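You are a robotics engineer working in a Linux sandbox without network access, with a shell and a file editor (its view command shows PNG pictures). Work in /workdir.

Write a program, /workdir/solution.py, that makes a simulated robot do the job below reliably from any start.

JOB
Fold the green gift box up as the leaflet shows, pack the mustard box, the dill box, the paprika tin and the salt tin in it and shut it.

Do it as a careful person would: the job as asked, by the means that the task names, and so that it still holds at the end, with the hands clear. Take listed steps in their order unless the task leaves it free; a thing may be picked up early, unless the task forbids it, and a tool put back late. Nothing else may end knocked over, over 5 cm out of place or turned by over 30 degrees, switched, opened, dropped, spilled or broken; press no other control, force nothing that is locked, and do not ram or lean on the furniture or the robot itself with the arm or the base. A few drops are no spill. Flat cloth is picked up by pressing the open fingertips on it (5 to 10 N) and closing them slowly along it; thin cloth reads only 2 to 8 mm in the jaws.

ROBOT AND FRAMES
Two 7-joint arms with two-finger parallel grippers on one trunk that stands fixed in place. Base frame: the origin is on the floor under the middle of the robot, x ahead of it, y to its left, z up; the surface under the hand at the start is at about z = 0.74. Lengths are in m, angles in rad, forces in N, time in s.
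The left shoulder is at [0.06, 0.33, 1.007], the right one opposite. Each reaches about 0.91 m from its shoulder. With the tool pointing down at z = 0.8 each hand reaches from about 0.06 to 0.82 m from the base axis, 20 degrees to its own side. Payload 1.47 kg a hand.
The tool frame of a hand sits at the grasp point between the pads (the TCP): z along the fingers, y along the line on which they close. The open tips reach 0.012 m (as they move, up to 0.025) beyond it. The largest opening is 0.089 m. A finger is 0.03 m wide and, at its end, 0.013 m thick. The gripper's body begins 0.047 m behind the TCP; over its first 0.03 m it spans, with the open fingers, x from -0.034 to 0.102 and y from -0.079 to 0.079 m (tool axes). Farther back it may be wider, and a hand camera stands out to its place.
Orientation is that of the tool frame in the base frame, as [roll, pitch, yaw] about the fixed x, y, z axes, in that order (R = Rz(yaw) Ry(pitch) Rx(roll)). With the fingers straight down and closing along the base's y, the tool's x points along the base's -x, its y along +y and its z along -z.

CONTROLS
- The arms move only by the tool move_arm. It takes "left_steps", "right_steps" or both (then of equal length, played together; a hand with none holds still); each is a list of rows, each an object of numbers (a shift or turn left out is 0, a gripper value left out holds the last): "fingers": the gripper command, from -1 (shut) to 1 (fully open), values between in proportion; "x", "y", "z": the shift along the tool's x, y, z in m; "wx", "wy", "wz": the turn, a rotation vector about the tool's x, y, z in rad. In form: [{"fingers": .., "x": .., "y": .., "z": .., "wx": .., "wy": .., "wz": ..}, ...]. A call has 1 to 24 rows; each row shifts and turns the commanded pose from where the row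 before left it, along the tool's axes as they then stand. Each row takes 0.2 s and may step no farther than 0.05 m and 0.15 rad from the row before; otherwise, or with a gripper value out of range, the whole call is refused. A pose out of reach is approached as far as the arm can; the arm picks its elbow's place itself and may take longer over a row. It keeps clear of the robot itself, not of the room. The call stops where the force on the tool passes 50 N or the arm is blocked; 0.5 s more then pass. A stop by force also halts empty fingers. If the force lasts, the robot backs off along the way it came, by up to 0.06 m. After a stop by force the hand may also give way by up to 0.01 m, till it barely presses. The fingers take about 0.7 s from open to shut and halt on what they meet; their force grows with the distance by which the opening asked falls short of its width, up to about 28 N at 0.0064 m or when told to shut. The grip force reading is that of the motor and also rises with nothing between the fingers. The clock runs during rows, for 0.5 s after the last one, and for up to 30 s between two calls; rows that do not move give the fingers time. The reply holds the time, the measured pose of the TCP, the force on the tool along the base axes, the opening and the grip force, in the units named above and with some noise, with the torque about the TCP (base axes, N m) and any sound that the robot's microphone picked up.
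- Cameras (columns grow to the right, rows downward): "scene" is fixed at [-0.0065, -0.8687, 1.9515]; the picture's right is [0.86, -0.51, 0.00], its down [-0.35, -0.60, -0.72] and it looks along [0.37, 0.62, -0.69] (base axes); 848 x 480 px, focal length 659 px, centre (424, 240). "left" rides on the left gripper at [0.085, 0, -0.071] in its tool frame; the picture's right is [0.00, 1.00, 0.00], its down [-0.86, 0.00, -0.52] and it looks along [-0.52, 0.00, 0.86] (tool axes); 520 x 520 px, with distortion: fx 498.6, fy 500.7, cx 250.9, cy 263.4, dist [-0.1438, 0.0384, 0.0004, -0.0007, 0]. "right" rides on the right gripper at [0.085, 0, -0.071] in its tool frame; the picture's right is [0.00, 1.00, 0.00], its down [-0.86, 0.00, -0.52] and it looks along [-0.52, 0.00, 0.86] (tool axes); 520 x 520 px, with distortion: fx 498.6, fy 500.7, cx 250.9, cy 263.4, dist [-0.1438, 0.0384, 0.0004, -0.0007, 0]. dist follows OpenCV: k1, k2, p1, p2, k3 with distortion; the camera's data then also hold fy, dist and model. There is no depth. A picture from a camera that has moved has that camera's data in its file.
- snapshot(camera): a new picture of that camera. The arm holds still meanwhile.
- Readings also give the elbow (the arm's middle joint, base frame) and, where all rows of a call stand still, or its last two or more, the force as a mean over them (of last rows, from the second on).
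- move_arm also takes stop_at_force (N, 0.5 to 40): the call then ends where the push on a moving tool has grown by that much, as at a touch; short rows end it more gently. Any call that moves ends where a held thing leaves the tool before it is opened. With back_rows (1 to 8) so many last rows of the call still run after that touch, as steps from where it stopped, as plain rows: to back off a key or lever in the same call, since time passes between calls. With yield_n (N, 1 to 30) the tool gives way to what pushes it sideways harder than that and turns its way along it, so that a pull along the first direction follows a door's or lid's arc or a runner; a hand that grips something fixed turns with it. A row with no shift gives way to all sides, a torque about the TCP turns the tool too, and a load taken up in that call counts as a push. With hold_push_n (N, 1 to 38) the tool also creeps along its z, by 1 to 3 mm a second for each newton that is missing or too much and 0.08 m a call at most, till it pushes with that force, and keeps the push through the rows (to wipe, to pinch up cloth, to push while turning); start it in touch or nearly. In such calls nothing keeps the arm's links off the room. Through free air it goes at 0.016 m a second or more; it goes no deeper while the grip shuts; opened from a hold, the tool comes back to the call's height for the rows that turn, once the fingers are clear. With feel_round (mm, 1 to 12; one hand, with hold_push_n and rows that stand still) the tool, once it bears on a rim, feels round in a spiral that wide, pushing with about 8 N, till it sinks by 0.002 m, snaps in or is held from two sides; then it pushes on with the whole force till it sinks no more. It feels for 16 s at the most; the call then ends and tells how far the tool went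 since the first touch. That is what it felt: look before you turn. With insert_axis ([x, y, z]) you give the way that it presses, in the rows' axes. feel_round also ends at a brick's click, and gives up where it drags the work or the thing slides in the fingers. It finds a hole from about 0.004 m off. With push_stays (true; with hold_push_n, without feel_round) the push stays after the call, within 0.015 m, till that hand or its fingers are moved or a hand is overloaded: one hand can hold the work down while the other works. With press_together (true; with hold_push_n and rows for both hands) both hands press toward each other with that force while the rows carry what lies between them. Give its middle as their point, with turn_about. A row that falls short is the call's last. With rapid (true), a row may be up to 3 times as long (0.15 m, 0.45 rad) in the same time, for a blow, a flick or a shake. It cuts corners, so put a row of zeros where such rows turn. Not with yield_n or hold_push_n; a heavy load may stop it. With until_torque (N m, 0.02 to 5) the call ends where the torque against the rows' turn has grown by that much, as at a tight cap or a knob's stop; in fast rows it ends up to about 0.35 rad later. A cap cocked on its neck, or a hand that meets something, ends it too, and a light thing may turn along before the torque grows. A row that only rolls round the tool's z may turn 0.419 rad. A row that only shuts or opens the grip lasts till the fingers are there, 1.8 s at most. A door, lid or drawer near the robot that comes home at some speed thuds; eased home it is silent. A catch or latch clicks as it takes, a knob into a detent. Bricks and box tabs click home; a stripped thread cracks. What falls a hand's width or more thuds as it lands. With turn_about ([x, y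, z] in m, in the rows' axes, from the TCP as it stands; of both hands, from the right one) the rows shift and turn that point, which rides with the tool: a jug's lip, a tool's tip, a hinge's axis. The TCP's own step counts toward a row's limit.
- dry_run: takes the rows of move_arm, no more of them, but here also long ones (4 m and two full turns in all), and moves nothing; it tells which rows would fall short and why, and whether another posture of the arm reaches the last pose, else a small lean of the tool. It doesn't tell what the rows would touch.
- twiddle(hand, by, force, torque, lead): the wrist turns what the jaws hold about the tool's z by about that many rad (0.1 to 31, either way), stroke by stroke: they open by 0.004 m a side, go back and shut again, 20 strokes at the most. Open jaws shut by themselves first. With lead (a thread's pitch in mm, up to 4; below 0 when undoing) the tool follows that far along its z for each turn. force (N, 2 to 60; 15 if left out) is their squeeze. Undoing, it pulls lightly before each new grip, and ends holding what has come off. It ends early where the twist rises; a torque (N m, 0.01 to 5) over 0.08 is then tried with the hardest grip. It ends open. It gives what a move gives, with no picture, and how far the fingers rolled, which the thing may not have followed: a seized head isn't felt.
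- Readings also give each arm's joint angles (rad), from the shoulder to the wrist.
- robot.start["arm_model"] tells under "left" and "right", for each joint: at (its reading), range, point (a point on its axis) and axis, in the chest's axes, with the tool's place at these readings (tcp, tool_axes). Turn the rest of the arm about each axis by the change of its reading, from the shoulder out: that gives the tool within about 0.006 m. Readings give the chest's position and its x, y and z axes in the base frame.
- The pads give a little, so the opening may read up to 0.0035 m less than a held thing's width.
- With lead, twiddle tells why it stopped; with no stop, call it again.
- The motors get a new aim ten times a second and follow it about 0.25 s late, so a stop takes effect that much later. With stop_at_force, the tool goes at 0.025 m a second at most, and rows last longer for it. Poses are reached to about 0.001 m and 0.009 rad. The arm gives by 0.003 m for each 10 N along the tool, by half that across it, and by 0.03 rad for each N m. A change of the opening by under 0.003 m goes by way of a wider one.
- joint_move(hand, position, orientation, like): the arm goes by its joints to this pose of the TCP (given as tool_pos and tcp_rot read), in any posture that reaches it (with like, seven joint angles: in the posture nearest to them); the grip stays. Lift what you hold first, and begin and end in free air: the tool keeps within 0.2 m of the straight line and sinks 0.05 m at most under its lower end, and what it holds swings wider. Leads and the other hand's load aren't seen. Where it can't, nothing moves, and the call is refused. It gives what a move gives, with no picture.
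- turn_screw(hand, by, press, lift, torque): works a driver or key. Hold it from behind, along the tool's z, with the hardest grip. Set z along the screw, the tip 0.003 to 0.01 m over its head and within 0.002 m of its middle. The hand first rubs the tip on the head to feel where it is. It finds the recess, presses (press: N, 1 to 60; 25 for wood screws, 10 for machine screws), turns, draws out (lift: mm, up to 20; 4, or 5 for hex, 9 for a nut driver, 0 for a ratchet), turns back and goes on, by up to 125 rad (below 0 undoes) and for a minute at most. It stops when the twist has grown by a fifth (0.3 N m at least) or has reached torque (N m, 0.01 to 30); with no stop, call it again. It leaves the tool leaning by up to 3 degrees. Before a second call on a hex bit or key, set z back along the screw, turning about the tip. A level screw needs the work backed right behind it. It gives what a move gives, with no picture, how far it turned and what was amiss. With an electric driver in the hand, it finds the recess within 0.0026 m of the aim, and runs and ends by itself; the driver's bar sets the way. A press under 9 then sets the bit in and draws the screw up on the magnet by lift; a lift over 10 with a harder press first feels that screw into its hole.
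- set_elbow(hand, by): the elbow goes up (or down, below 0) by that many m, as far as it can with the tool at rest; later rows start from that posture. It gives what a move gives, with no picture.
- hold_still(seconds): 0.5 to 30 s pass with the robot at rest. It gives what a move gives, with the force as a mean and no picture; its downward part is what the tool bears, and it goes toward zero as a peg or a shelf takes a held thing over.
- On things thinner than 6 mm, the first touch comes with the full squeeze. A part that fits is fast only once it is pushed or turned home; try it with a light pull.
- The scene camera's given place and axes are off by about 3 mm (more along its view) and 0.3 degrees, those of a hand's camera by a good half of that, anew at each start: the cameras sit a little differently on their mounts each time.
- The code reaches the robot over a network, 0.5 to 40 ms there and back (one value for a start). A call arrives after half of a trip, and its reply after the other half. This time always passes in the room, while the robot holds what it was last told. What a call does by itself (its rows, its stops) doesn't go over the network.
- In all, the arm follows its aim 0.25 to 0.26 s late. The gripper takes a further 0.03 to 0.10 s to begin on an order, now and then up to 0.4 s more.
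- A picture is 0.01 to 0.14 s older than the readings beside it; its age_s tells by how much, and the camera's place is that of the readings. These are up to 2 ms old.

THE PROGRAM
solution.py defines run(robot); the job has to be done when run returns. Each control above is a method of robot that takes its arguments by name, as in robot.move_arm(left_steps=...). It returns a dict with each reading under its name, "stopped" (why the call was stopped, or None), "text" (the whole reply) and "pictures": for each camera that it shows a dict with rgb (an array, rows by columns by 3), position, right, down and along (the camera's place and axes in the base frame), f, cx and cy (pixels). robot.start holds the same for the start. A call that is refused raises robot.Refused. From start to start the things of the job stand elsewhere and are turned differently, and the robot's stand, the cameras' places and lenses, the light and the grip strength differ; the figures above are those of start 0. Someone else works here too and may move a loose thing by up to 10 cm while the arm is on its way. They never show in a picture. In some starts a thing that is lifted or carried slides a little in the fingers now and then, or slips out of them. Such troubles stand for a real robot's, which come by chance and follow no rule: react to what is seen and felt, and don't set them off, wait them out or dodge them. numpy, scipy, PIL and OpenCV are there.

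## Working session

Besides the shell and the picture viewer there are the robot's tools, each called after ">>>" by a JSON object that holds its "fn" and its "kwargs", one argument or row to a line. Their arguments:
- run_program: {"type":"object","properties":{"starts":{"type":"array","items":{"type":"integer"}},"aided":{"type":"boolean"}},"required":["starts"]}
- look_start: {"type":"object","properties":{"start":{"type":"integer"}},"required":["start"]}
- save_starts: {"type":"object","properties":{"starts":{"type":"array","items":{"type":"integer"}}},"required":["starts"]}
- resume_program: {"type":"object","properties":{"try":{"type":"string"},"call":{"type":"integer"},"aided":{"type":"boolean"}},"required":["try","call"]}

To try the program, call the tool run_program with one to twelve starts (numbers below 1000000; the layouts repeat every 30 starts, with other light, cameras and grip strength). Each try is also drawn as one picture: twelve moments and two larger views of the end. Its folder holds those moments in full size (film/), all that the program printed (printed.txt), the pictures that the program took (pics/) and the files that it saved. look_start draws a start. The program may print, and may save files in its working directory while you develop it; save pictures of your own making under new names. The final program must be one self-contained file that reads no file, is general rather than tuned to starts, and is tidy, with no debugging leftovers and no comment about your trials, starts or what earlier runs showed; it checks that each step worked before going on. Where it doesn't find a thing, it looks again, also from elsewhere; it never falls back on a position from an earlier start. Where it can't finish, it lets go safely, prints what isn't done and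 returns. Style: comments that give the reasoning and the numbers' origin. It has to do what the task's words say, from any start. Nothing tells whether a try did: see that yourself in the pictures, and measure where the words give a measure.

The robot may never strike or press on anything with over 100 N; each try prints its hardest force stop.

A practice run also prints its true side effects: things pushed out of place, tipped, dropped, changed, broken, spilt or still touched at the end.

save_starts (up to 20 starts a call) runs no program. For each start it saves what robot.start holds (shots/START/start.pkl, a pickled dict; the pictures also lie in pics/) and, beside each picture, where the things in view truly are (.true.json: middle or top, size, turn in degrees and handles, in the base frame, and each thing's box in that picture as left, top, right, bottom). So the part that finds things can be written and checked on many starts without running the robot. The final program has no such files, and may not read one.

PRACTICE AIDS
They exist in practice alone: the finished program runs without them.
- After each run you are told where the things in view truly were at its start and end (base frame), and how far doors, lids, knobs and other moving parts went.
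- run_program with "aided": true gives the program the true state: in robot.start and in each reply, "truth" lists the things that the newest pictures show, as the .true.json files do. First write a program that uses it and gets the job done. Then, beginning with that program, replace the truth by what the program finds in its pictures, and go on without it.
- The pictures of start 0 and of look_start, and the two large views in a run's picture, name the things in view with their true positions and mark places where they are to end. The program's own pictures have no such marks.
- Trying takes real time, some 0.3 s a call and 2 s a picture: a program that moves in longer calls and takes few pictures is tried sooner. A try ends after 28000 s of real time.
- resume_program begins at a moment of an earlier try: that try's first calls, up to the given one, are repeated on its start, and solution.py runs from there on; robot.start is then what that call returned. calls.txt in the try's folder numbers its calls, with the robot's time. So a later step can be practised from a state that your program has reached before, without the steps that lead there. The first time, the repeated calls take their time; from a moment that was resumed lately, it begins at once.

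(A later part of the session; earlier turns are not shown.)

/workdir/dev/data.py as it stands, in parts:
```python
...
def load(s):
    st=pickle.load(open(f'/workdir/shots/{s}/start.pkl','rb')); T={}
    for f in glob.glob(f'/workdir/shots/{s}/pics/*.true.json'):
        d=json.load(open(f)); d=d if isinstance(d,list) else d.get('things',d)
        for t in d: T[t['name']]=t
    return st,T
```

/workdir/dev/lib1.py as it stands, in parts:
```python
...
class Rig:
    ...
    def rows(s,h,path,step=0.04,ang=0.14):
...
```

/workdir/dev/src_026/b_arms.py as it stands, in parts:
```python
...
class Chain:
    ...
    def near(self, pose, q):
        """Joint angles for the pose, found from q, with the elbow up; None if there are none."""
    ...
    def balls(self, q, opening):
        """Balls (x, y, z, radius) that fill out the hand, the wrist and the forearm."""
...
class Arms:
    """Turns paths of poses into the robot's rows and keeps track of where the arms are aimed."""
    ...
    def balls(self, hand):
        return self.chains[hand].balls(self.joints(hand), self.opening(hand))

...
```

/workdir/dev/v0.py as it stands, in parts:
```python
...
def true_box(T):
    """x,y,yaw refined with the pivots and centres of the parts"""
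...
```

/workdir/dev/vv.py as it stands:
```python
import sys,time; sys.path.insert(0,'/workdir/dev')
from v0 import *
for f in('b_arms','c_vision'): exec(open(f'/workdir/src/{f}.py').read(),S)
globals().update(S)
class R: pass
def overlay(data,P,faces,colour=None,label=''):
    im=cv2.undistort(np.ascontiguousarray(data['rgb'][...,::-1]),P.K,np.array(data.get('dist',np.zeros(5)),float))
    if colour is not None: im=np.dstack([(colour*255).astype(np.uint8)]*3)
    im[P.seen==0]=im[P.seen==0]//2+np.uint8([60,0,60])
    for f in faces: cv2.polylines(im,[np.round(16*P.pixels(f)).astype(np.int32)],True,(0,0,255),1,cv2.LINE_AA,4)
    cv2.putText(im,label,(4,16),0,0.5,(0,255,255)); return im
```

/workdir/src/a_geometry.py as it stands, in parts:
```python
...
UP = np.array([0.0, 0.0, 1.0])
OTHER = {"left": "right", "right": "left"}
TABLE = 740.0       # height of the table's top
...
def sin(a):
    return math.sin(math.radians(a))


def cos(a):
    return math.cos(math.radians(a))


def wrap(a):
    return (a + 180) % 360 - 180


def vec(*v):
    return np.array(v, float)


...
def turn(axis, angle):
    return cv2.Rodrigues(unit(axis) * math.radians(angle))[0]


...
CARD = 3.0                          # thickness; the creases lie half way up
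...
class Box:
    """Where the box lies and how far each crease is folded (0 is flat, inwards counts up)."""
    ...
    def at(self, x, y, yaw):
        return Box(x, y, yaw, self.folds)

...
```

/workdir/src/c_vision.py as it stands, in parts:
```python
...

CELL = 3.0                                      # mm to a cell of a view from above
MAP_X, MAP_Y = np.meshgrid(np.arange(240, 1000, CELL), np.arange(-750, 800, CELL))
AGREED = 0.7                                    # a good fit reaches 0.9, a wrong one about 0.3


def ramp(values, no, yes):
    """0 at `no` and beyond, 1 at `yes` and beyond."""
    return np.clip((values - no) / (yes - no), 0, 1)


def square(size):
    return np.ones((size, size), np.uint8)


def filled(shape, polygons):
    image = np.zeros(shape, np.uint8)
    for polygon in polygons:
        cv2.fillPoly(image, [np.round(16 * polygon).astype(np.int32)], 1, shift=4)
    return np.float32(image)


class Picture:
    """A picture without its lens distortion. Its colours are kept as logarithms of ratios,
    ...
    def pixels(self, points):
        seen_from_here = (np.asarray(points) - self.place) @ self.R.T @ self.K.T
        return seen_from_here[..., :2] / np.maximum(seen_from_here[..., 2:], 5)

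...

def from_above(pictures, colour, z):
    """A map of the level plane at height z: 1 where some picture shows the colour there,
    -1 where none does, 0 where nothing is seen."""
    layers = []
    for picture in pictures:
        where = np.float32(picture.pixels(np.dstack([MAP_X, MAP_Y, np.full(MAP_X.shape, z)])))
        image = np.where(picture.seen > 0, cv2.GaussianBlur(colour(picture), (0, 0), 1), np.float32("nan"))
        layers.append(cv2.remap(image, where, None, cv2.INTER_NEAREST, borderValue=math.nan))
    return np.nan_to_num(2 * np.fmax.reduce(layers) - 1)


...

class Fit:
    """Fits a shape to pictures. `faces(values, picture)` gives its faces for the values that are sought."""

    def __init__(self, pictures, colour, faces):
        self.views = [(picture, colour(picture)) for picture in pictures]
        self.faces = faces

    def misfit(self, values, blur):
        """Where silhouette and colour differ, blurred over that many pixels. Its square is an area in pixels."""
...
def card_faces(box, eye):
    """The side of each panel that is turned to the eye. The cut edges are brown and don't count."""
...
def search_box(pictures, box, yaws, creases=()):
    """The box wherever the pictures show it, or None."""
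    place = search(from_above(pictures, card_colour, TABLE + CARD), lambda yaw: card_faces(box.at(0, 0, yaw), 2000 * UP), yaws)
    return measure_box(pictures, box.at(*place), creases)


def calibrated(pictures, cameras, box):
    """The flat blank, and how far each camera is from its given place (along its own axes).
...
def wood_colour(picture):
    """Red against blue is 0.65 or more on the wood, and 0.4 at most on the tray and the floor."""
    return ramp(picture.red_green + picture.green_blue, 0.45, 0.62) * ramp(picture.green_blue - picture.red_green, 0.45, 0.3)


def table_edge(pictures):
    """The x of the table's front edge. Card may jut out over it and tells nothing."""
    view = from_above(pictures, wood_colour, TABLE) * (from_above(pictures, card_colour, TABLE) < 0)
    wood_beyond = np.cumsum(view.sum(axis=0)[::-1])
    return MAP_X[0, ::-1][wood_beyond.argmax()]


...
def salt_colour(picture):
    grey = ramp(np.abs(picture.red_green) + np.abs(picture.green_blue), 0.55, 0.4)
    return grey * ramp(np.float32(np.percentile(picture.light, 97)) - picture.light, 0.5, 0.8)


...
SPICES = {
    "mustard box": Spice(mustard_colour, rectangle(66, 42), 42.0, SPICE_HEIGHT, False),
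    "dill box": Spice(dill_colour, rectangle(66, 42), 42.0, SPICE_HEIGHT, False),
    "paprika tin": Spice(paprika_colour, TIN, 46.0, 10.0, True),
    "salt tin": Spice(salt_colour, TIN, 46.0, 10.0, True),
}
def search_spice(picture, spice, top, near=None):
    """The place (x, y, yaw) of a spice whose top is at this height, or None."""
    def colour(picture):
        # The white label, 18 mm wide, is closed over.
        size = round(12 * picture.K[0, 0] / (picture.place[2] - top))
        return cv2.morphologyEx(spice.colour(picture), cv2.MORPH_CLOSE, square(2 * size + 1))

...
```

```bash
cd /workdir; cat > /tmp/t2.py <<'E'
import sys,pickle,glob; sys.path.insert(0,'/workdir/dev')
from vv import *
Z=np.zeros(3); rows=[[],[],[],[]]
for d in sorted(glob.glob('/workdir/runs/027_*')):
    K=pickle.load(open(d+'/kept.pkl','rb')); T=K[-1][3]; c=1000*np.array(T['salt tin']['centre'])
    for j,(i,r) in enumerate(((6,50),(10,125))):
        P=Picture(K[i][1],K[i][2],Z); m=P.pixels(c)
        for k,im in enumerate((np.uint8(P.rgb[...,::-1]),np.dstack([np.uint8(255*salt_colour(P))]*3))):
            rows[2*j+k].append(cv2.resize(cv2.getRectSubPix(im,(2*r,2*r),tuple(m.tolist())),(180,180)))
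cv2.imwrite('/tmp/m.png',np.vstack([np.hstack(r) for r in rows]))
E
python /tmp/t2.py
```

```text
(no output)
```

View /tmp/m.png

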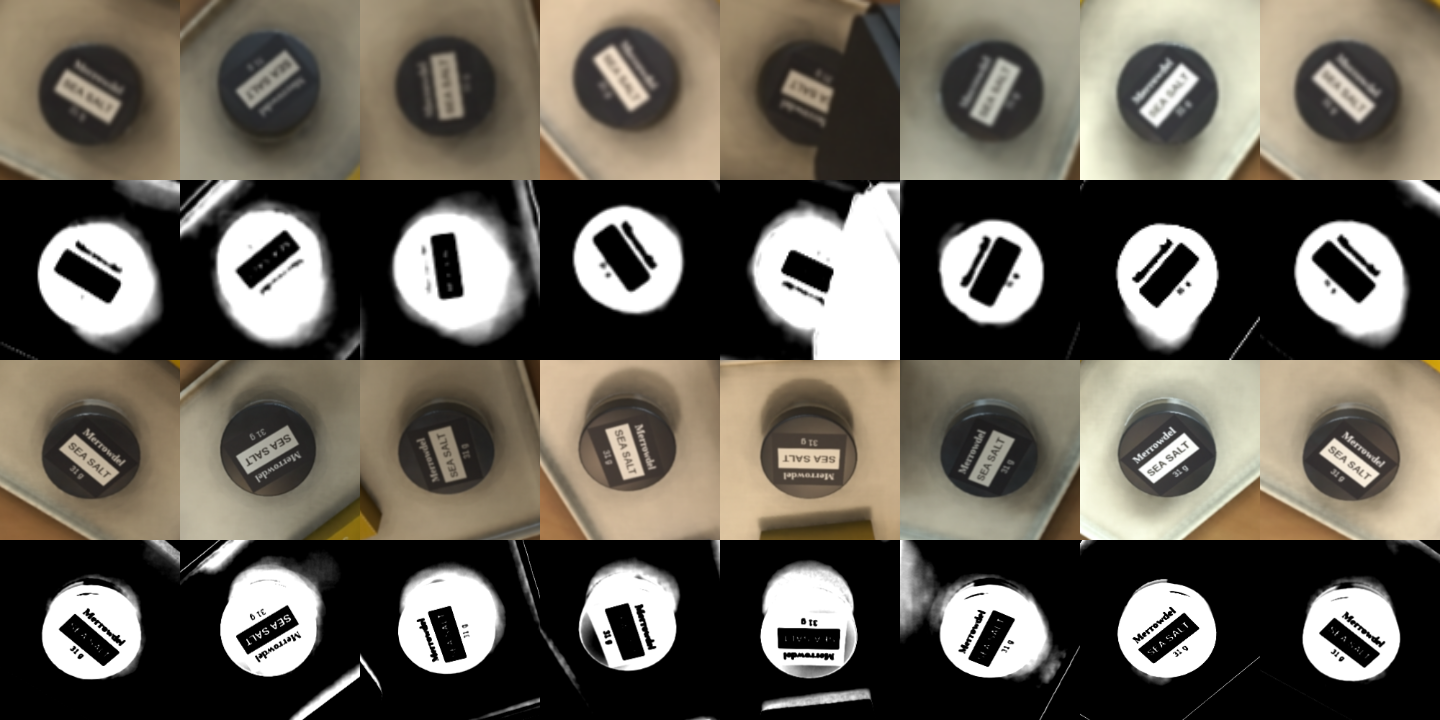

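```bash
cd /workdir; cat > /tmp/t2.py <<'E'
import sys,pickle,glob; sys.path.insert(0,'/workdir/dev')
from vv import *
Z=np.zeros(3); acc=[0]*4; g=(np.arange(400)-199.5)/4; X,Y=np.meshgrid(g,g)
for d in sorted(glob.glob('/workdir/runs/027_*')):
    K=pickle.load(open(d+'/kept.pkl','rb')); T=K[-1][3]
    for j,n in enumerate(SPICES):
        P=Picture(K[7+j][1],K[7+j][2],Z); c=1000*np.array(T[n]['centre'])
        if j<3: c[:2]=search_spice(P,SPICES[n],762)[:2]
        W=np.dstack([X,-Y,0*X+9])@turn(UP,T[n]['yaw']).T+c
        acc[j]=acc[j]+cv2.remap(P.rgb[...,::-1],np.float32(P.pixels(W)),None,cv2.INTER_LINEAR)/8
im=np.uint8(np.hstack(acc))
for j in range(4):
    for k in range(-40,41,10): cv2.line(im,(400*j+200+4*k,190),(400*j+200+4*k,210 if k else 230),(0,255,0)); cv2.line(im,(400*j+190,200+4*k),(400*j+210,200+4*k),(0,255,0))
cv2.imwrite('/tmp/m.png',im)
E
python /tmp/t2.py
```

```text
(no output)
```

View /tmp/m.png

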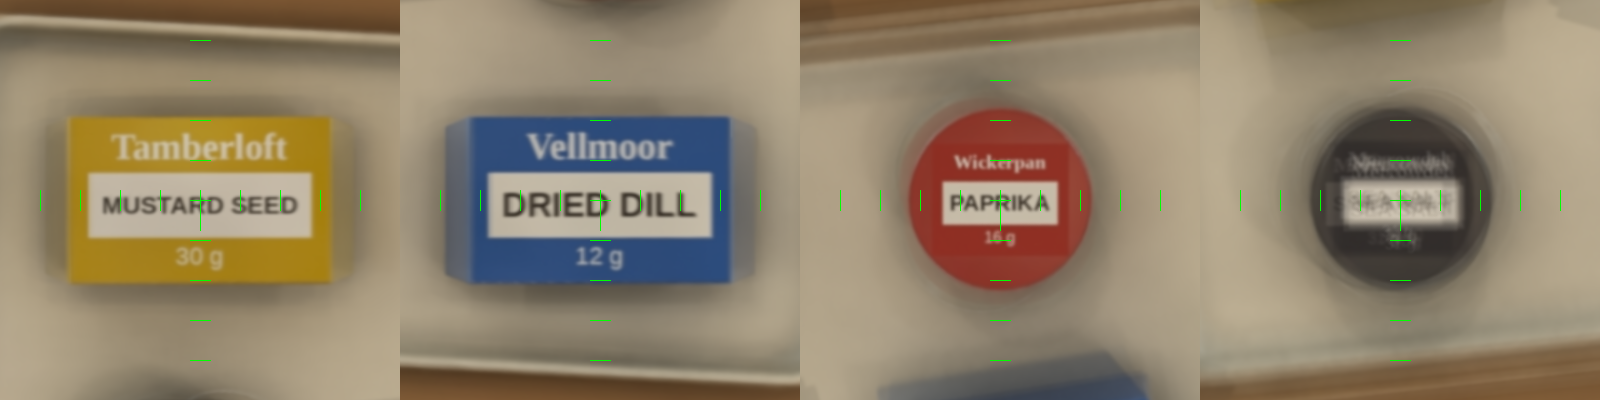

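```bash
cd /workdir; python - <<'E'
p='/workdir/src/c_vision.py'; s=open(p).read()
s=s.replace('''CELL = 3.0                                      # mm to a cell of a view from above
MAP_X, MAP_Y = np.meshgrid(np.arange(240, 1000, CELL), np.arange(-750, 800, CELL))
AGREED = 0.7                                    # a good fit reaches 0.9, a wrong one about 0.3
''','''AGREED = 0.7        # a silhouette that fits agrees to 0.9 or more, a wrong one to about 0.3
''')
a=s.index('def from_above'); b=s.index('class Fit')
s=s[:a]+'''class Map:
    """A level plane from above: 1 where some picture shows the colour, -1 where none does,
    0 where nothing is seen. Unless told otherwise, it covers all that the arms can reach."""

    def __init__(self, pictures, colour, z, middle=(620, 25), half=(380, 775), cell=3.0):
        self.cell = cell
        self.x, self.y = np.meshgrid(*(np.arange(m - h, m + h, cell) for m, h in zip(middle, half)))
        layers = []
        for picture in pictures:
            where = np.float32(picture.pixels(np.dstack([self.x, self.y, np.full(self.x.shape, z)])))
            image = np.where(picture.seen > 0, cv2.GaussianBlur(colour(picture), (0, 0), 1), np.float32("nan"))
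            layers.append(cv2.remap(image, where, None, cv2.INTER_NEAREST, borderValue=math.nan))
        self.values = np.nan_to_num(2 * np.fmax.reduce(layers) - 1)

    def drawn(self, outlines, yaw, reach):
        """The outlines, turned by the yaw, as cells round the middle of a square of that reach."""
        half, fine = math.ceil(reach / self.cell), 3
        to_cells = turn(UP, yaw)[:2, :2].T * fine / self.cell
        size = 2 * half + 1
        image = filled((fine * size,) * 2, (outline[:, :2] @ to_cells + fine * half + 1 for outline in outlines))
        return cv2.resize(image, (size, size), interpolation=cv2.INTER_AREA)

    def weighed(self, weights):
        return cv2.filter2D(self.values, -1, weights, borderType=cv2.BORDER_CONSTANT)

    def best(self, scores_at, yaws):
        """The best score, and its place (x, y, yaw)."""
        found = []
        for yaw in yaws:
            scores = scores_at(yaw)
            cell = scores.argmax()
            found.append((scores.flat[cell], vec(self.x.flat[cell], self.y.flat[cell], yaw)))
        return max(found, key=lambda item: item[0])

    def search(self, outlines, yaws):
        """The place at which a shape covers most of the colour and has least of it round about."""
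        reach = max(np.linalg.norm(outline[:, :2], axis=1).max() for outline in outlines) + 5 * self.cell

        def scores_at(yaw):
            shape = self.drawn(outlines, yaw, reach)
            return self.weighed(2 * shape - cv2.dilate(shape, square(9)))

        return self.best(scores_at, yaws)[1]


'''+s[b:]
s=s.replace('''    place = search(from_above(pictures, card_colour, TABLE + CARD), lambda yaw: card_faces(box.at(0, 0, yaw), 2000 * UP), yaws)
''','''    place = Map(pictures, card_colour, TABLE + CARD).search(card_faces(box.at(0, 0, 0), 2000 * UP), yaws)
''')
a=s.index('    view = from_above(pictures, wood_colour, TABLE) *')
s=s[:a]+'''    wood, card = Map(pictures, wood_colour, TABLE), Map(pictures, card_colour, TABLE)
    wood_beyond = np.cumsum((wood.values * (card.values < 0)).sum(axis=0)[::-1])
    return wood.x[0, ::-1][wood_beyond.argmax()]


def rectangle(length, width):
    return np.array([(-1, -1), (1, -1), (1, 1), (-1, 1)]) * (length / 2, width / 2)


TRAY_SIZE = (270.0, 170.0, 12.0)
TRAY_FLOOR = 4.0


def search_tray(pictures, near):
    """The tray's place: the rectangle round the spices that is not wood."""
    view = Map(pictures, lambda picture: 1 - wood_colour(picture), TABLE + TRAY_SIZE[2], near, (200, 200))
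    return view.search([rectangle(*TRAY_SIZE[:2])], range(0, 180, 3))


# The spices. Each is 18 mm high and has a white label in the middle of its coloured top.
# The ramps reach from a white thing to the colour; glare leaves about half of that.

def mustard_colour(picture):
    return ramp(picture.green_blue - picture.red_green, 0.1, 0.5) * (picture.red_green > 0)


def dill_colour(picture):
    return ramp(picture.green_blue, 0.1, -0.3)


def paprika_colour(picture):
    return ramp(picture.red_green - picture.green_blue, 0.0, 0.5)


def salt_colour(picture):
    grey = ramp(np.abs(picture.red_green) + np.abs(picture.green_blue), 0.6, 0.4)
    return grey * ramp(np.float32(np.percentile(picture.light, 97)) - picture.light, 0.3, 1.3)


Spice = namedtuple("Spice", "colour outline label width round")
SPICE_HEIGHT = 18.0
SPICE_BOX = rectangle(66, 42), rectangle(56, 16), 42.0, False
SPICE_TIN = np.array([(23 * cos(a), 23 * sin(a)) for a in range(0, 360, 15)]), rectangle(29, 11), 46.0, True
SPICES = {"mustard box": Spice(mustard_colour, *SPICE_BOX), "dill box": Spice(dill_colour, *SPICE_BOX),
          "paprika tin": Spice(paprika_colour, *SPICE_TIN), "salt tin": Spice(salt_colour, *SPICE_TIN)}


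def search_spice(picture, spice, top, near, reach):
    """The place (x, y, yaw) of a spice whose top is at this height, within reach of a spot; or None.

    The top must have more of the colour than both its label and its surroundings."""
    view = Map([picture], spice.colour, top, near[:2], (reach + 45,) * 2, 1.5)

    def scores_at(yaw):
        label, face, wider = (view.drawn([outline], yaw, 55) for outline in (spice.label, spice.outline, 1.35 * spice.outline))
        on_label, on_face, round_about = (view.weighed(part / part.sum()) for part in (label, face - label, wider - face))
        return np.sqrt(np.maximum(on_face - on_label, 0) * np.maximum(on_face - round_about, 0))

    score, place = view.best(scores_at, range(0, 180, 15))
    score, place = view.best(scores_at, np.arange(-8, 9, 2) + place[2])
    return place if score > 0.4 else None
'''
open(p,'w').write(s)
E
cat > /tmp/t1.py <<'E'
import sys,pickle,glob; sys.path.insert(0,'/workdir/dev')
from vv import *
np.set_printoptions(precision=1,suppress=True,linewidth=200)
Z=np.zeros(3); ag=[]; A0=Map.best
def A1(s,*v): a=A0(s,*v); ag.append(a[0]); return a
Map.best=A1
def err(p,t,rnd): return ('(%4.1f %4.1f %4.1f %.2f)'%(p[0]-1000*t['centre'][0],p[1]-1000*t['centre'][1],0 if rnd else wrap(2*(p[2]-t['yaw']))/2,ag[-1])) if p is not None else '(    None     %.2f)'%ag[-1]
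def mid(p): return p.place+p.R[2]*(762-p.place[2])/p.R[2][2]
for d in sorted(glob.glob('/workdir/runs/027_*')):
    K=pickle.load(open(d+'/kept.pkl','rb')); s=int(d.split('start')[1]); b,_=true_box(load(s%30)[1]); T=K[-1][3]
    P=[Picture(k[1],k[2],Z) for k in K]; t0=time.time()
    box,sh=calibrated(P[3:6],['left','left','right'],b); P=[Picture(k[1],k[2],sh.get(k[0],Z)) for k in K]
    f=[search_spice(P[6],sp,762,mid(P[6]),230) for sp in SPICES.values()]; 
    print(s,'edge',table_edge(P[3:6]),'tray',err(search_tray([P[6]],np.mean([p[:2] for p in f if p is not None],0)),T['seasoning tray'],0), 'false',*['%.2f'%max((search_spice(P[i],sp,762,mid(P[i]),230),ag[-1])[1] for i in (3,5)) for sp in SPICES.values()])
    print('  far ',*[err(search_spice(P[6],sp,762,mid(P[6]),230),T[n],sp.round) for n,sp in SPICES.items()])
    print('  near',*[err(search_spice(P[7+i],sp,762,mid(P[7+i]),60),T[n],sp.round) for i,(n,sp) in enumerate(SPICES.items())],'%.1fs'%(time.time()-t0))
for s in range(0,30):
    st,T=load(s); b,_=true_box(T); r=R(); r.start=st; A=Arms(r); balls=np.vstack([A.balls(h) for h in OTHER])
    P={c:Picture(st['pictures'][c],balls,Z) for c in('left','right','scene')}
    bb=search_box(list(P.values()),Box(0,0,0),range(-180,180,5))
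    print(s,'%.0f %.0f %.1f'%(bb.x-b.x,bb.y-b.y,wrap(bb.yaw-b.yaw)),*[err(search_spice(P['right'],sp,762,mid(P['right']),230),T[n],sp.round) for n,sp in SPICES.items()])
E
python /tmp/t1.py
```

```text
34 edge 384.0 tray (-1.4 -0.1 -1.0 5408.47) false 0.21 0.18 0.11 0.43
  far  (-2.7 -0.5  1.0 1.59) (-2.2  0.0  1.0 1.47) (-1.2 -1.0  0.0 1.63) (-2.7 -1.0  0.0 1.34)
  near (-1.7  1.9 -1.0 1.50) (-0.9  2.9 -1.0 1.54) (-0.5  0.5  0.0 1.61) ( 0.1  1.6  0.0 1.39) 29.6s
37 edge 435.0 tray ( 0.6  1.2 -1.0 5964.04) false 0.19 0.19 0.11 0.35
  far  (-0.5  0.7  1.0 1.57) ( 0.5  0.7  1.0 1.45) (-0.5  0.2  0.0 1.63) (-1.0  1.2  0.0 1.10)
  near (-0.4  1.2  1.0 1.62) ( 1.4  1.1  1.0 1.53) ( 0.3  0.2  0.0 1.60) ( 0.2  1.0  0.0 1.35) 29.9s
39 edge 435.0 tray (-0.7 -0.2 -1.0 5700.92) false 0.19 0.19 0.11 0.35
  far  (-1.0 -1.8  1.0 1.58) (-3.0 -1.3  1.0 1.42) (-2.0 -0.8  0.0 1.60) (-1.5  0.2  0.0 1.24)
  near ( 0.1 -0.9  1.0 1.17) ( 0.3 -0.5 -1.0 1.59) (-2.0 -0.2  0.0 1.69) (-0.5  0.6  0.0 1.31) 34.4s
42 edge 384.0 tray ( 1.0 -0.2 -1.0 5792.75) false 0.20 0.18 0.12 0.27
  far  (-0.2 -1.2  1.0 1.40) (-0.7 -0.2  1.0 1.53) (-0.7 -0.7  0.0 1.63) (-0.2 -0.7  0.0 1.24)
  near ( 0.0  1.5  1.0 1.59) (-0.7  1.3  1.0 1.56) (-0.2  1.3  0.0 1.61) ( 0.5  2.9  0.0 1.00) 31.9s
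43 edge 384.0 tray ( 1.7  0.5  1.0 3462.02) false 0.19 0.19 0.11 0.11
  far  (-0.3  4.5 -2.0 0.58) (-0.3  0.0 -1.0 1.55) ( 0.7  1.0  0.0 1.53) (    None     0.19)
  near (-0.5 -2.5  1.0 1.49) (-0.3  0.5 -1.0 1.58) ( 0.8  0.0  0.0 1.59) ( 1.1 -1.1  0.0 0.89) 30.4s
51 edge 432.0 tray (-0.7  0.5  1.0 5895.85) false 0.19 0.18 0.11 0.36
  far  (-2.7 -0.4  1.0 1.55) (-1.7 -0.4  1.0 1.48) (-1.7  1.1  0.0 1.59) (-1.7 -0.4  0.0 1.31)
  near (-1.2  0.3  1.0 1.49) (-0.2  0.9  1.0 1.64) (-0.8  1.3  0.0 1.68) (-1.5 -0.1  0.0 1.39) 31.4s
55 edge 486.0 tray (-0.8 -1.4  0.0 6028.85) false 0.22 0.19 0.11 0.38
  far  (-2.4 -2.3  0.0 1.57) (-1.4 -2.3  0.0 1.46) (-2.4 -1.3  0.0 1.64) (-2.9 -1.8  0.0 1.40)
  near (-0.5 -1.7  0.0 1.51) (-1.7 -2.3  0.0 1.48) (-1.4 -0.8  0.0 1.67) (-0.5 -1.2  0.0 1.44) 37.0s
59 edge 486.0 tray (-1.4  0.2  0.0 6003.30) false 0.22 0.18 0.11 0.31
  far  (-2.4 -1.6  1.0 1.57) (-2.4 -1.1  1.0 1.56) (-2.9 -2.1  0.0 1.63) (-2.9 -0.6  0.0 1.31)
  near (-0.0 -0.6  1.0 1.63) ( 0.7  0.3  1.0 1.56) (-1.8 -2.0  0.0 1.62) (-1.9 -1.1  0.0 1.36) 33.2s
0 1 -2 -0.1 (    None     0.19) (-14.1 -688.8 56.0 0.41) (-137.1 -383.3  0.0 0.44) (    None     0.28)
1 -2 -2 -0.4 ( 4.0  1.4 -1.0 1.45) ( 2.5  0.4  1.0 1.26) ( 3.0  0.4  0.0 1.53) ( 0.5  2.9  0.0 1.23)
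2 1 1 0.1 (-0.5 -0.4  1.0 1.25) (-2.0 -1.4 -1.0 1.03) ( 1.0 -0.9  0.0 1.43) (-0.5 -0.9  0.0 1.06)
3 2 -1 0.0 (-2.5 -1.5  3.0 0.97) (-2.5 -1.0 -1.0 1.18) (-1.0 -1.5  0.0 1.44) (-4.0 -2.5  0.0 0.90)
4 -0 -4 -0.1 (-4.2  0.7  1.0 1.19) (-3.7  2.7  1.0 1.47) (-2.7  1.7  0.0 1.60) (-4.2  0.2  0.0 0.92)
5 -2 -1 -0.0 (-3.1  2.3  2.0 1.25) (-4.1  0.8  2.0 1.06) (-2.6  1.3  0.0 1.50) (-4.6  1.3  0.0 0.97)
6 1 -0 -0.2 (    None     0.21) (    None     0.18) (-200.4 -298.5  0.0 0.42) (-52.9 -430.0  0.0 0.48)
7 -2 -0 -0.2 (-15.0  3.1  1.0 0.59) (-0.5  1.6  1.0 1.06) (-0.0  2.1  0.0 1.45) (-2.0  2.1  0.0 0.87)
8 1 -1 -0.4 (-43.8 -3.0  0.0 0.66) (-0.8 -1.0  0.0 1.33) (-1.8 -1.5  0.0 1.46) (-2.3 -2.5  0.0 0.93)
9 0 -2 0.1 (-19.0 -22.0 89.0 0.48) (-6.0 -5.0 -1.0 0.83) (-5.0 -4.5  0.0 1.35) (-6.0 -5.0  0.0 0.74)
10 -2 -2 0.0 (-6.7 -3.3  1.0 0.58) (-1.2 -1.8 -1.0 0.77) (-0.7 -1.3  0.0 1.31) (-2.7 -0.8  0.0 0.82)
11 -0 0 0.1 (-12.2  0.1  0.0 0.90) (-6.7  0.6  1.0 1.37) (-6.2  1.6  0.0 1.57) (-11.2  0.1  0.0 0.77)
12 1 -2 0.1 (-16.3 -4.3 -2.0 0.61) (-1.8 -0.3  1.0 1.21) (-1.8 -0.8  0.0 1.44) (-8.8 -6.8  0.0 0.52)
13 2 -2 -0.3 (-0.1  1.5 -1.0 1.41) (-1.1  2.5 -1.0 1.14) (-1.6  2.5  0.0 1.48) (-2.6  1.5  0.0 1.08)
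14 1 -3 0.3 (-9.3 -5.8 -1.0 0.74) ( 0.7 -2.3 -1.0 1.12) ( 1.2 -1.8  0.0 1.34) ( 0.7 -0.8  0.0 0.80)
15 1 0 -0.1 (-1.9 -2.8  1.0 1.01) (-3.4 -1.3 -1.0 1.04) (-2.4 -2.3  0.0 1.43) (-1.4 -0.3  0.0 1.02)
16 0 0 -0.2 (-1.7  1.0 -2.0 1.15) (-3.2  1.0  0.0 1.27) (-2.2  1.0  0.0 1.40) (-2.7  1.0  0.0 1.06)
17 -2 1 -0.0 (-1.7  1.7  1.0 1.21) (-3.2  2.2  1.0 1.20) (-1.7  2.2  0.0 1.41) (-0.2  1.7  0.0 1.22)
18 -2 2 -0.0 (-5.5 -2.5 -1.0 0.84) (-4.5 -0.5 -1.0 1.12) (-4.0 -1.0  0.0 1.44) (-3.0 -0.5  0.0 1.24)
19 -2 -1 -0.1 (-3.2 -0.5 -2.0 1.27) (-3.7  1.5  0.0 1.43) (-3.7  2.5  0.0 1.44) (-3.2  1.0  0.0 1.23)
20 -2 -1 0.3 (-6.8 -4.2  2.0 0.66) ( 0.2 -4.2  0.0 1.05) ( 1.7 -3.7  0.0 1.37) (-0.3 -3.2  0.0 0.92)
21 -2 -4 0.2 (    None     0.26) (    None     0.21) (-156.2 -407.2  0.0 0.48) (    None     0.29)
22 1 0 -0.0 (-0.4 -2.8 -1.0 1.48) ( 0.1 -1.3 -1.0 1.12) (-1.4 -2.3  0.0 1.45) ( 1.1 -0.3  0.0 1.01)
23 -1 1 -0.1 (    None     0.18) (    None     0.19) (    None     0.38) (-165.2 -370.2  0.0 0.46)
24 -2 -1 0.2 (-4.4  1.8  1.0 1.27) (-4.9 -1.7  1.0 1.11) (-2.9 -0.7  0.0 1.45) (-6.9  0.8  0.0 0.94)
25 -1 -0 -0.0 ( 0.7 -1.2 -2.0 1.03) ( 3.2 -0.2  0.0 1.09) ( 2.2 -0.2  0.0 1.22) ( 0.2  1.8  0.0 0.97)
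26 -1 -2 -0.1 (-2.5  0.4  2.0 0.93) ( 0.5  0.4 -2.0 1.23) ( 0.5  0.9  0.0 1.57) (-1.0 -0.1  0.0 0.81)
27 -2 1 -0.1 (-3.9  2.7  1.0 0.79) ( 0.6  2.2  1.0 0.90) ( 1.1  2.7  0.0 1.41) (-0.4  2.2  0.0 0.82)
28 -1 -2 -0.2 (-3.9 -1.5  3.0 0.95) (-2.4 -1.5 -1.0 1.32) (-1.4 -0.5  0.0 1.48) (-3.4 -2.5  0.0 0.90)
29 -0 -1 -0.3 (-13.8 -1.5  7.0 0.56) (-4.8  0.5  1.0 1.24) (-5.3 -0.5  0.0 1.25) (-6.8 -2.0  0.0 0.68)
```

```bash
cd /workdir; sed -i 's/return place if score > 0.4 else None/return place if score > 0.7 else None     # a spice scores 0.9 to 1.6, other things 0.5 at most/' src/c_vision.py; cp -r src dev/src_vis1
grep -n "table\|edge " runs/021_start16/log.txt | head; sed -n 1,45p runs/021_start16/log.txt | cut -c1-150
```

```text
2:10 table r 40,-140,0 e 0,0,0 F 0,1,0 o0 H29 box 0,-1,0,0 
3:11 edge r 40,-133,0 e 0,-8,0 F 1,-8,0 o0 H29 box 2,-1,0,0 
17:39 table l -1,304,0 e 0,0,0 F 0,-1,-0 o46 H20 box 2,2,0,0 
18:40 edge l 0,301,0 e 0,3,0 F 0,3,1 o46 H20 box 2,2,0,0 
55:104 table r 251,0,0 e 0,0,0 F 0,1,-1 o45 H28 box 0,0,0,0 
56:105 edge r 245,0,0 e 3,0,0 F 3,-1,1 o45 H28 box 0,0,0,0 
8 held l -33,21,9 e 0,0,26 F -6,8,26 o0 H0 box 0,-1,0,0 
10 table r 40,-140,0 e 0,0,0 F 0,1,0 o0 H29 box 0,-1,0,0 
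11 edge r 40,-133,0 e 0,-8,0 F 1,-8,0 o0 H29 box 2,-1,0,0 
12 arc r 40,-132,11 e 0,-11,1 F 2,-12,-2 o0 H29 box 2,-1,1,0 fw=11
13 arc r 40,-126,29 e 0,-11,4 F 3,-12,1 o0 H30 box 2,-1,1,0 fw=28
15 edge2 r 39,-133,5 e 0,-5,0 F 0,-5,0 o0 H29 box 2,-1,1,0 fw=8
16 arc r 39,-129,20 e 0,-8,3 F 1,-9,1 o0 H30 box 2,-1,1,0 fw=23
17 arc r 39,-120,36 e 0,-8,6 F -1,-11,3 o0 H28 box 2,-1,1,0 fw=40
18 90 r 40,-72,49 e 0,0,0 F 2,-4,-2 o0 H31 box 2,0,1,0 fw=90
19 135 r 39,-37,39 e -1,0,2 F 0,-3,2 o0 H30 box 2,0,1,0 fw=133
21 deeper r 41,-7,35 e 1,3,11 F -6,-2,12 o0 H30 box 2,0,1,0 lfe=-28 fw=147 rfe=-28
22 149 r 42,-6,34 e 1,3,10 F -5,-1,11 o0 H30 box 2,0,2,0 lfe=-34 fw=148 rfe=-34
23 rest r 39,-39,112 e 0,1,1 F 0,-1,0 o0 H31 box 2,0,2,0 lfe=-16 fw=87 rfe=-16
29 grip 2.9 r -1,-55,31 e 0,1,0 F 0,0,-0 o3 H0 box 1,2,0,0 fw=90
32 carried r 0,-57,101 e 0,-1,0 F 0,1,-0 o45 H1 box 1,2,0,0 fw=87
37 held r 1,10,9 e 0,0,18 F -6,-5,18 o0 H-0 box 1,1,0,0 
39 table l -1,304,0 e 0,0,0 F 0,-1,-0 o46 H20 box 2,2,0,0 
40 edge l 0,301,0 e 0,3,0 F 0,3,1 o46 H20 box 2,2,0,0 
41 tilt l -1,300,10 e 0,2,0 F -2,2,-0 o46 H21 box 2,2,0,0 bw=2 l=2
42 over l 4,300,4 e 0,3,0 F 1,3,-0 o46 H20 box 2,2,0,0 
43 lean l 4,281,16 e 0,2,0 F 0,2,0 o46 H20 box 2,1,0,0 bw=6 l=6 tf=2
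44 under l -1,263,18 e 0,0,0 F 0,0,-0 o46 H19 box 2,1,0,0 bw=7
45 top l 2,51,184 e 2,1,0 F -1,1,0 o46 H20 box 3,1,0,0 bw=88 l=10 tf=3
46 rest l -1,270,148 e -1,-1,0 F 0,1,0 o46 H18 box 3,1,0,0 bw=38 l=1 tf=1
51 grip 3.4 l -2,180,98 e -1,0,-0 F 0,0,0 o3 H-0 box 0,0,0,0 tf=0
52 upright l 1,56,161 e 1,0,1 F 1,0,1 o3 H1 box 3,-14,0,2 bw=78 l=9 tf=1
53 carried l 0,57,159 e 0,0,-0 F 0,-1,0 o3 H-0 box 2,-13,0,1 bw=79
54 walk l -1,-70,125 e -1,0,2 F -1,1,3 o3 H-0 box 1,-29,0,0 bw=126 l=4 fw=86 tf=-1
55 walk l 0,-30,136 e 0,4,15 F -2,-3,23 o3 H-0 box 1,-26,0,0 lbe=-5 bw=140 l=-41 rbe=-5 tf=-2
56 deeper l 0,-30,133 e 0,3,17 F -2,-4,25 o3 H-0 box 1,-26,0,0 lbe=-12 bw=143 l=-46 rbe=-12
57 deeper l 0,-30,131 e 0,4,17 F -2,-6,28 o3 H0 box 1,-26,0,0 lbe=-20 bw=146 l=-50 rbe=-20 tf=-0
58 deeper l 0,-31,129 e 0,3,17 F -2,-5,27 o3 H0 box 1,-25,0,0 lbe=-27 bw=148 l=-52 rbe=-27
59 deeper l 0,-31,127 e 0,3,18 F -2,-5,28 o3 H0 box 1,-25,0,0 lbe=-32 bw=150 l=-55 rbe=-32 tf=1
60 deeper l 0,-30,125 e 0,4,18 F -2,-6,30 o3 H-0 box 1,-25,0,0 lbe=-41 bw=153 l=-58 rbe=-41
61 deeper l 0,-31,121 e 0,3,16 F -1,-6,27 o3 H0 box 1,-25,0,0 lbe=-54 bw=156 l=-62 rbe=-54
62 deeper l 0,-32,116 e 0,2,13 F -2,-6,23 o3 H-0 box 1,-25,0,0 lbe=-72 bw=161 l=-68 rbe=-72 tf=2
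63 top l 0,-32,114 e 0,2,11 F -1,-6,21 o3 H0 box 1,-25,0,0 lbe=-78 rbe=-78
64 walk l 1,57,156 e 0,1,1 F -1,0,-1 o3 H-0 box 2,-14,0,2 lbe=-43 bw=100 l=-30 rbe=-43 tf=0
64 back l 1,57,156 e 0,1,1 F -1,0,-1 o3 H-0 box 2,-14,0,2 
66 rest l 0,107,233 e 0,-1,-0 F 0,-1,-0 o89 H-0 box 2,11,0,0 bw=93 l=-31
70 held r 35,-2,7 e 0,0,22 F 6,-6,22 o0 H-0 box -2,2,0,0 bw=92
73 ear 75 l -113,-45,22 e -1,0,0 F -1,-1,-0 o38 H28 box -1,2,0,0 lfe=76 fw=91
75 ear 153 l -70,-48,22 e 0,0,0 F -1,0,-0 o19 H28 box -1,2,0,0 lfe=154 fw=87
76 ear rest l -169,-49,39 e 0,0,0 F 1,0,-1 o19 H26 box -2,3,0,0 lfe=88 fw=84
78 ear 75 l -111,46,22 e 1,0,-0 F 0,0,1 o38 H26 box -2,3,0,0 lbe=81
```

```bash
cd /workdir && ls && wc -l src/*.py && cat src/a_geometry.py
```

```text
dev
pics
runs
shots
solution.py
src
start0
  178 src/a_geometry.py
  278 src/b_arms.py
  285 src/c_vision.py
  469 src/d_steps.py
    2 src/y_fixed.py
   73 src/z_dev.py
 1285 total
import itertools
import math
import re
from collections import namedtuple

import cv2
import numpy as np
from scipy.optimize import least_squares
from scipy.spatial.transform import Rotation

# ---------------------------------------------------------------------------
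# Geometry. Lengths are in mm and angles in degrees; only the class Arms talks
# to the robot in m and rad.
# ---------------------------------------------------------------------------

UP = np.array([0.0, 0.0, 1.0])
OTHER = {"left": "right", "right": "left"}
TABLE = 740.0       # height of the table's top

# A pose of the TCP, and the opening that goes with it (None: as it is).
Pose = namedtuple("Pose", "p R opening", defaults=[None])


class Failed(Exception):
    """A step could not be done."""


def sin(a):
    return math.sin(math.radians(a))


def cos(a):
    return math.cos(math.radians(a))


def wrap(a):
    return (a + 180) % 360 - 180


def vec(*v):
    return np.array(v, float)


def unit(v):
    return np.asarray(v, float) / np.linalg.norm(v)


def turn(axis, angle):
    return cv2.Rodrigues(unit(axis) * math.radians(angle))[0]


def turn_between(R0, R1):
    """The rotation vector (rad, in the axes of R0) that leads from R0 to R1."""
    return Rotation.from_matrix(R0.T @ R1).as_rotvec()


def between_poses(a, b, share):
    return Pose(a.p + share * (b.p - a.p), a.R @ cv2.Rodrigues(share * turn_between(a.R, b.R))[0])


def axes(z, x):
    """Tool axes with the fingers along z and the camera as near to x as can be."""
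    z = unit(z)
    x = unit(np.asarray(x, float) - z * np.dot(x, z))
    return np.column_stack([x, np.cross(z, x), z])


def leaning(towards, angle):
    """The fingers' direction when the wrist leans from upright towards a level direction."""
    return -unit([towards[0], towards[1], 0]) * sin(angle) - UP * cos(angle)


def tip_length(opening):
    """How far the tips stand beyond the TCP. They ride on 55 mm links: 12 mm open, 24.5 mm shut."""
    return math.sqrt(55 ** 2 - (opening / 2 - 9) ** 2) - 29.76


def shifted(pose, by):
    return pose._replace(p=pose.p + by)


def swung(pose, spot, axis, angle):
    """The pose turned about a spot that is given in its own axes."""
    arm, R = pose.R @ spot, turn(axis, angle)
    return pose._replace(p=pose.p + arm - R @ arm, R=R @ pose.R)


def backed(pose, by):
    """The pose drawn back along its own fingers."""
    return shifted(pose, -by * pose.R[:, 2])


# ---------------------------------------------------------------------------
# The blank, measured in rectified pictures. Box axes: u to the right, v towards
# the lid, w up, from the middle of the floor's underside.
# ---------------------------------------------------------------------------

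CARD = 3.0                          # thickness; the creases lie half way up
HALF_U, HALF_V = 98.0, 56.5         # creases round the floor
WALL = 61.0                         # height of front and back wall
EAR_U = 95.0                        # creases of the ears
SIDE, STRIP, INNER = 61.5, 6.8, 59.2    # outer wall, wall top, inner wall
LID, TUCK = 110.0, 54.5
WING_U = 87.5                       # creases of the lid's wings
FLAP_U = HALF_U + SIDE + STRIP + INNER      # end of a flat side flap
TUCK_V = HALF_V + WALL + LID + TUCK         # end of the flat tuck flap

# A panel hangs on its parent by a crease; `out` is the way it points while flat.
Panel = namedtuple("Panel", "parent crease out outline")


def blank_panels():
    def mirrored(half):
        return half + [(-u, v) for u, v in reversed(half)]

    top_v, lid_v = HALF_V + WALL, HALF_V + WALL + LID
    notch = [(11 * cos(a), 11 * sin(a) - top_v) for a in (0, 30, 60, 80)]
    panels = {
        "floor": Panel(None, None, None, mirrored([(HALF_U, -HALF_V), (HALF_U, HALF_V)])),
        "front": Panel("floor", (0, -HALF_V), (0, -1), mirrored([(EAR_U, -HALF_V), (EAR_U, -top_v)] + notch)),
        "back": Panel("floor", (0, HALF_V), (0, 1), mirrored([(EAR_U, HALF_V), (EAR_U, top_v)])),
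        "lid": Panel("back", (0, top_v), (0, 1), mirrored([(WING_U, top_v), (WING_U, lid_v)])),
        "tuck": Panel("lid", (0, lid_v), (0, 1),
                      mirrored([(82.5, lid_v), (82.5, 262), (80, 272), (72.5, 279.5), (62.5, TUCK_V)])),
    }
    ear = [(EAR_U, 59.5), (143.5, 59.5), (147.5, 63.5), (147.5, 100), (123, 114.5), (EAR_U, 114.5)]
    wing = [(WING_U, 119), (103, 124.5), (121, 139.5), (139, 166), (139, 202), (WING_U, 220)]
    for s in (-1, 1):
        for wall, f in (("front", -1), ("back", 1)):
            panels[wall + " ear", s] = Panel(wall, (s * EAR_U, 0), (s, 0), [(s * u, f * v) for u, v in ear])
        panels["wing", s] = Panel("lid", (s * WING_U, 0), (s, 0), [(s * u, v) for u, v in wing])
        parent, u = "floor", HALF_U
        for name, width, near, far in (("outer", SIDE, 57.5, 57.5), ("strip", STRIP, 53.5, 53.5), ("inner", INNER, 53.5, 50.5)):
            outline = [(s * u, -near), (s * (u + width), -far), (s * (u + width), far), (s * u, near)]
            panels[name, s] = Panel(parent, (s * u, 0), (s, 0), outline)
            parent, u = (name, s), u + width
    return panels


PANELS = blank_panels()


class Box:
    """Where the box lies and how far each crease is folded (0 is flat, inwards counts up)."""

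    def __init__(self, x, y, yaw, folds=None):
        self.x, self.y, self.yaw = x, y, yaw
        self.folds = dict(folds or {})
        self.origin = vec(x, y, TABLE)
        self.R = turn(UP, yaw)

    def at(self, x, y, yaw):
        return Box(x, y, yaw, self.folds)

    def folded(self, folds):
        return Box(self.x, self.y, self.yaw, {**self.folds, **folds})

    def to_base(self, points):
        return np.asarray(points, float) @ self.R.T + self.origin

    def from_base(self, points):
        return (np.asarray(points, float) - self.origin) @ self.R

    def frames(self):
        """For each panel (R, t), which take its points on the flat blank to the base frame."""
        frames = {"floor": (self.R, self.origin)}
        for name, panel in PANELS.items():
            if panel.parent:
                R, t = frames[panel.parent]
                crease = vec(*panel.crease, CARD / 2)
                fold = turn((panel.out[1], -panel.out[0], 0), self.folds.get(name, 0.0))
                frames[name] = (R @ fold, t + R @ (crease - fold @ crease))
        return frames

    def pose(self, point, z, x, opening, spot=(0, 0)):
        """The pose that puts a spot of the fingertips (tool x, y) on a point; all in box axes."""
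        R = self.R @ axes(z, x)
        return Pose(self.to_base(point) - R @ vec(*spot, tip_length(opening)), R, opening)
```

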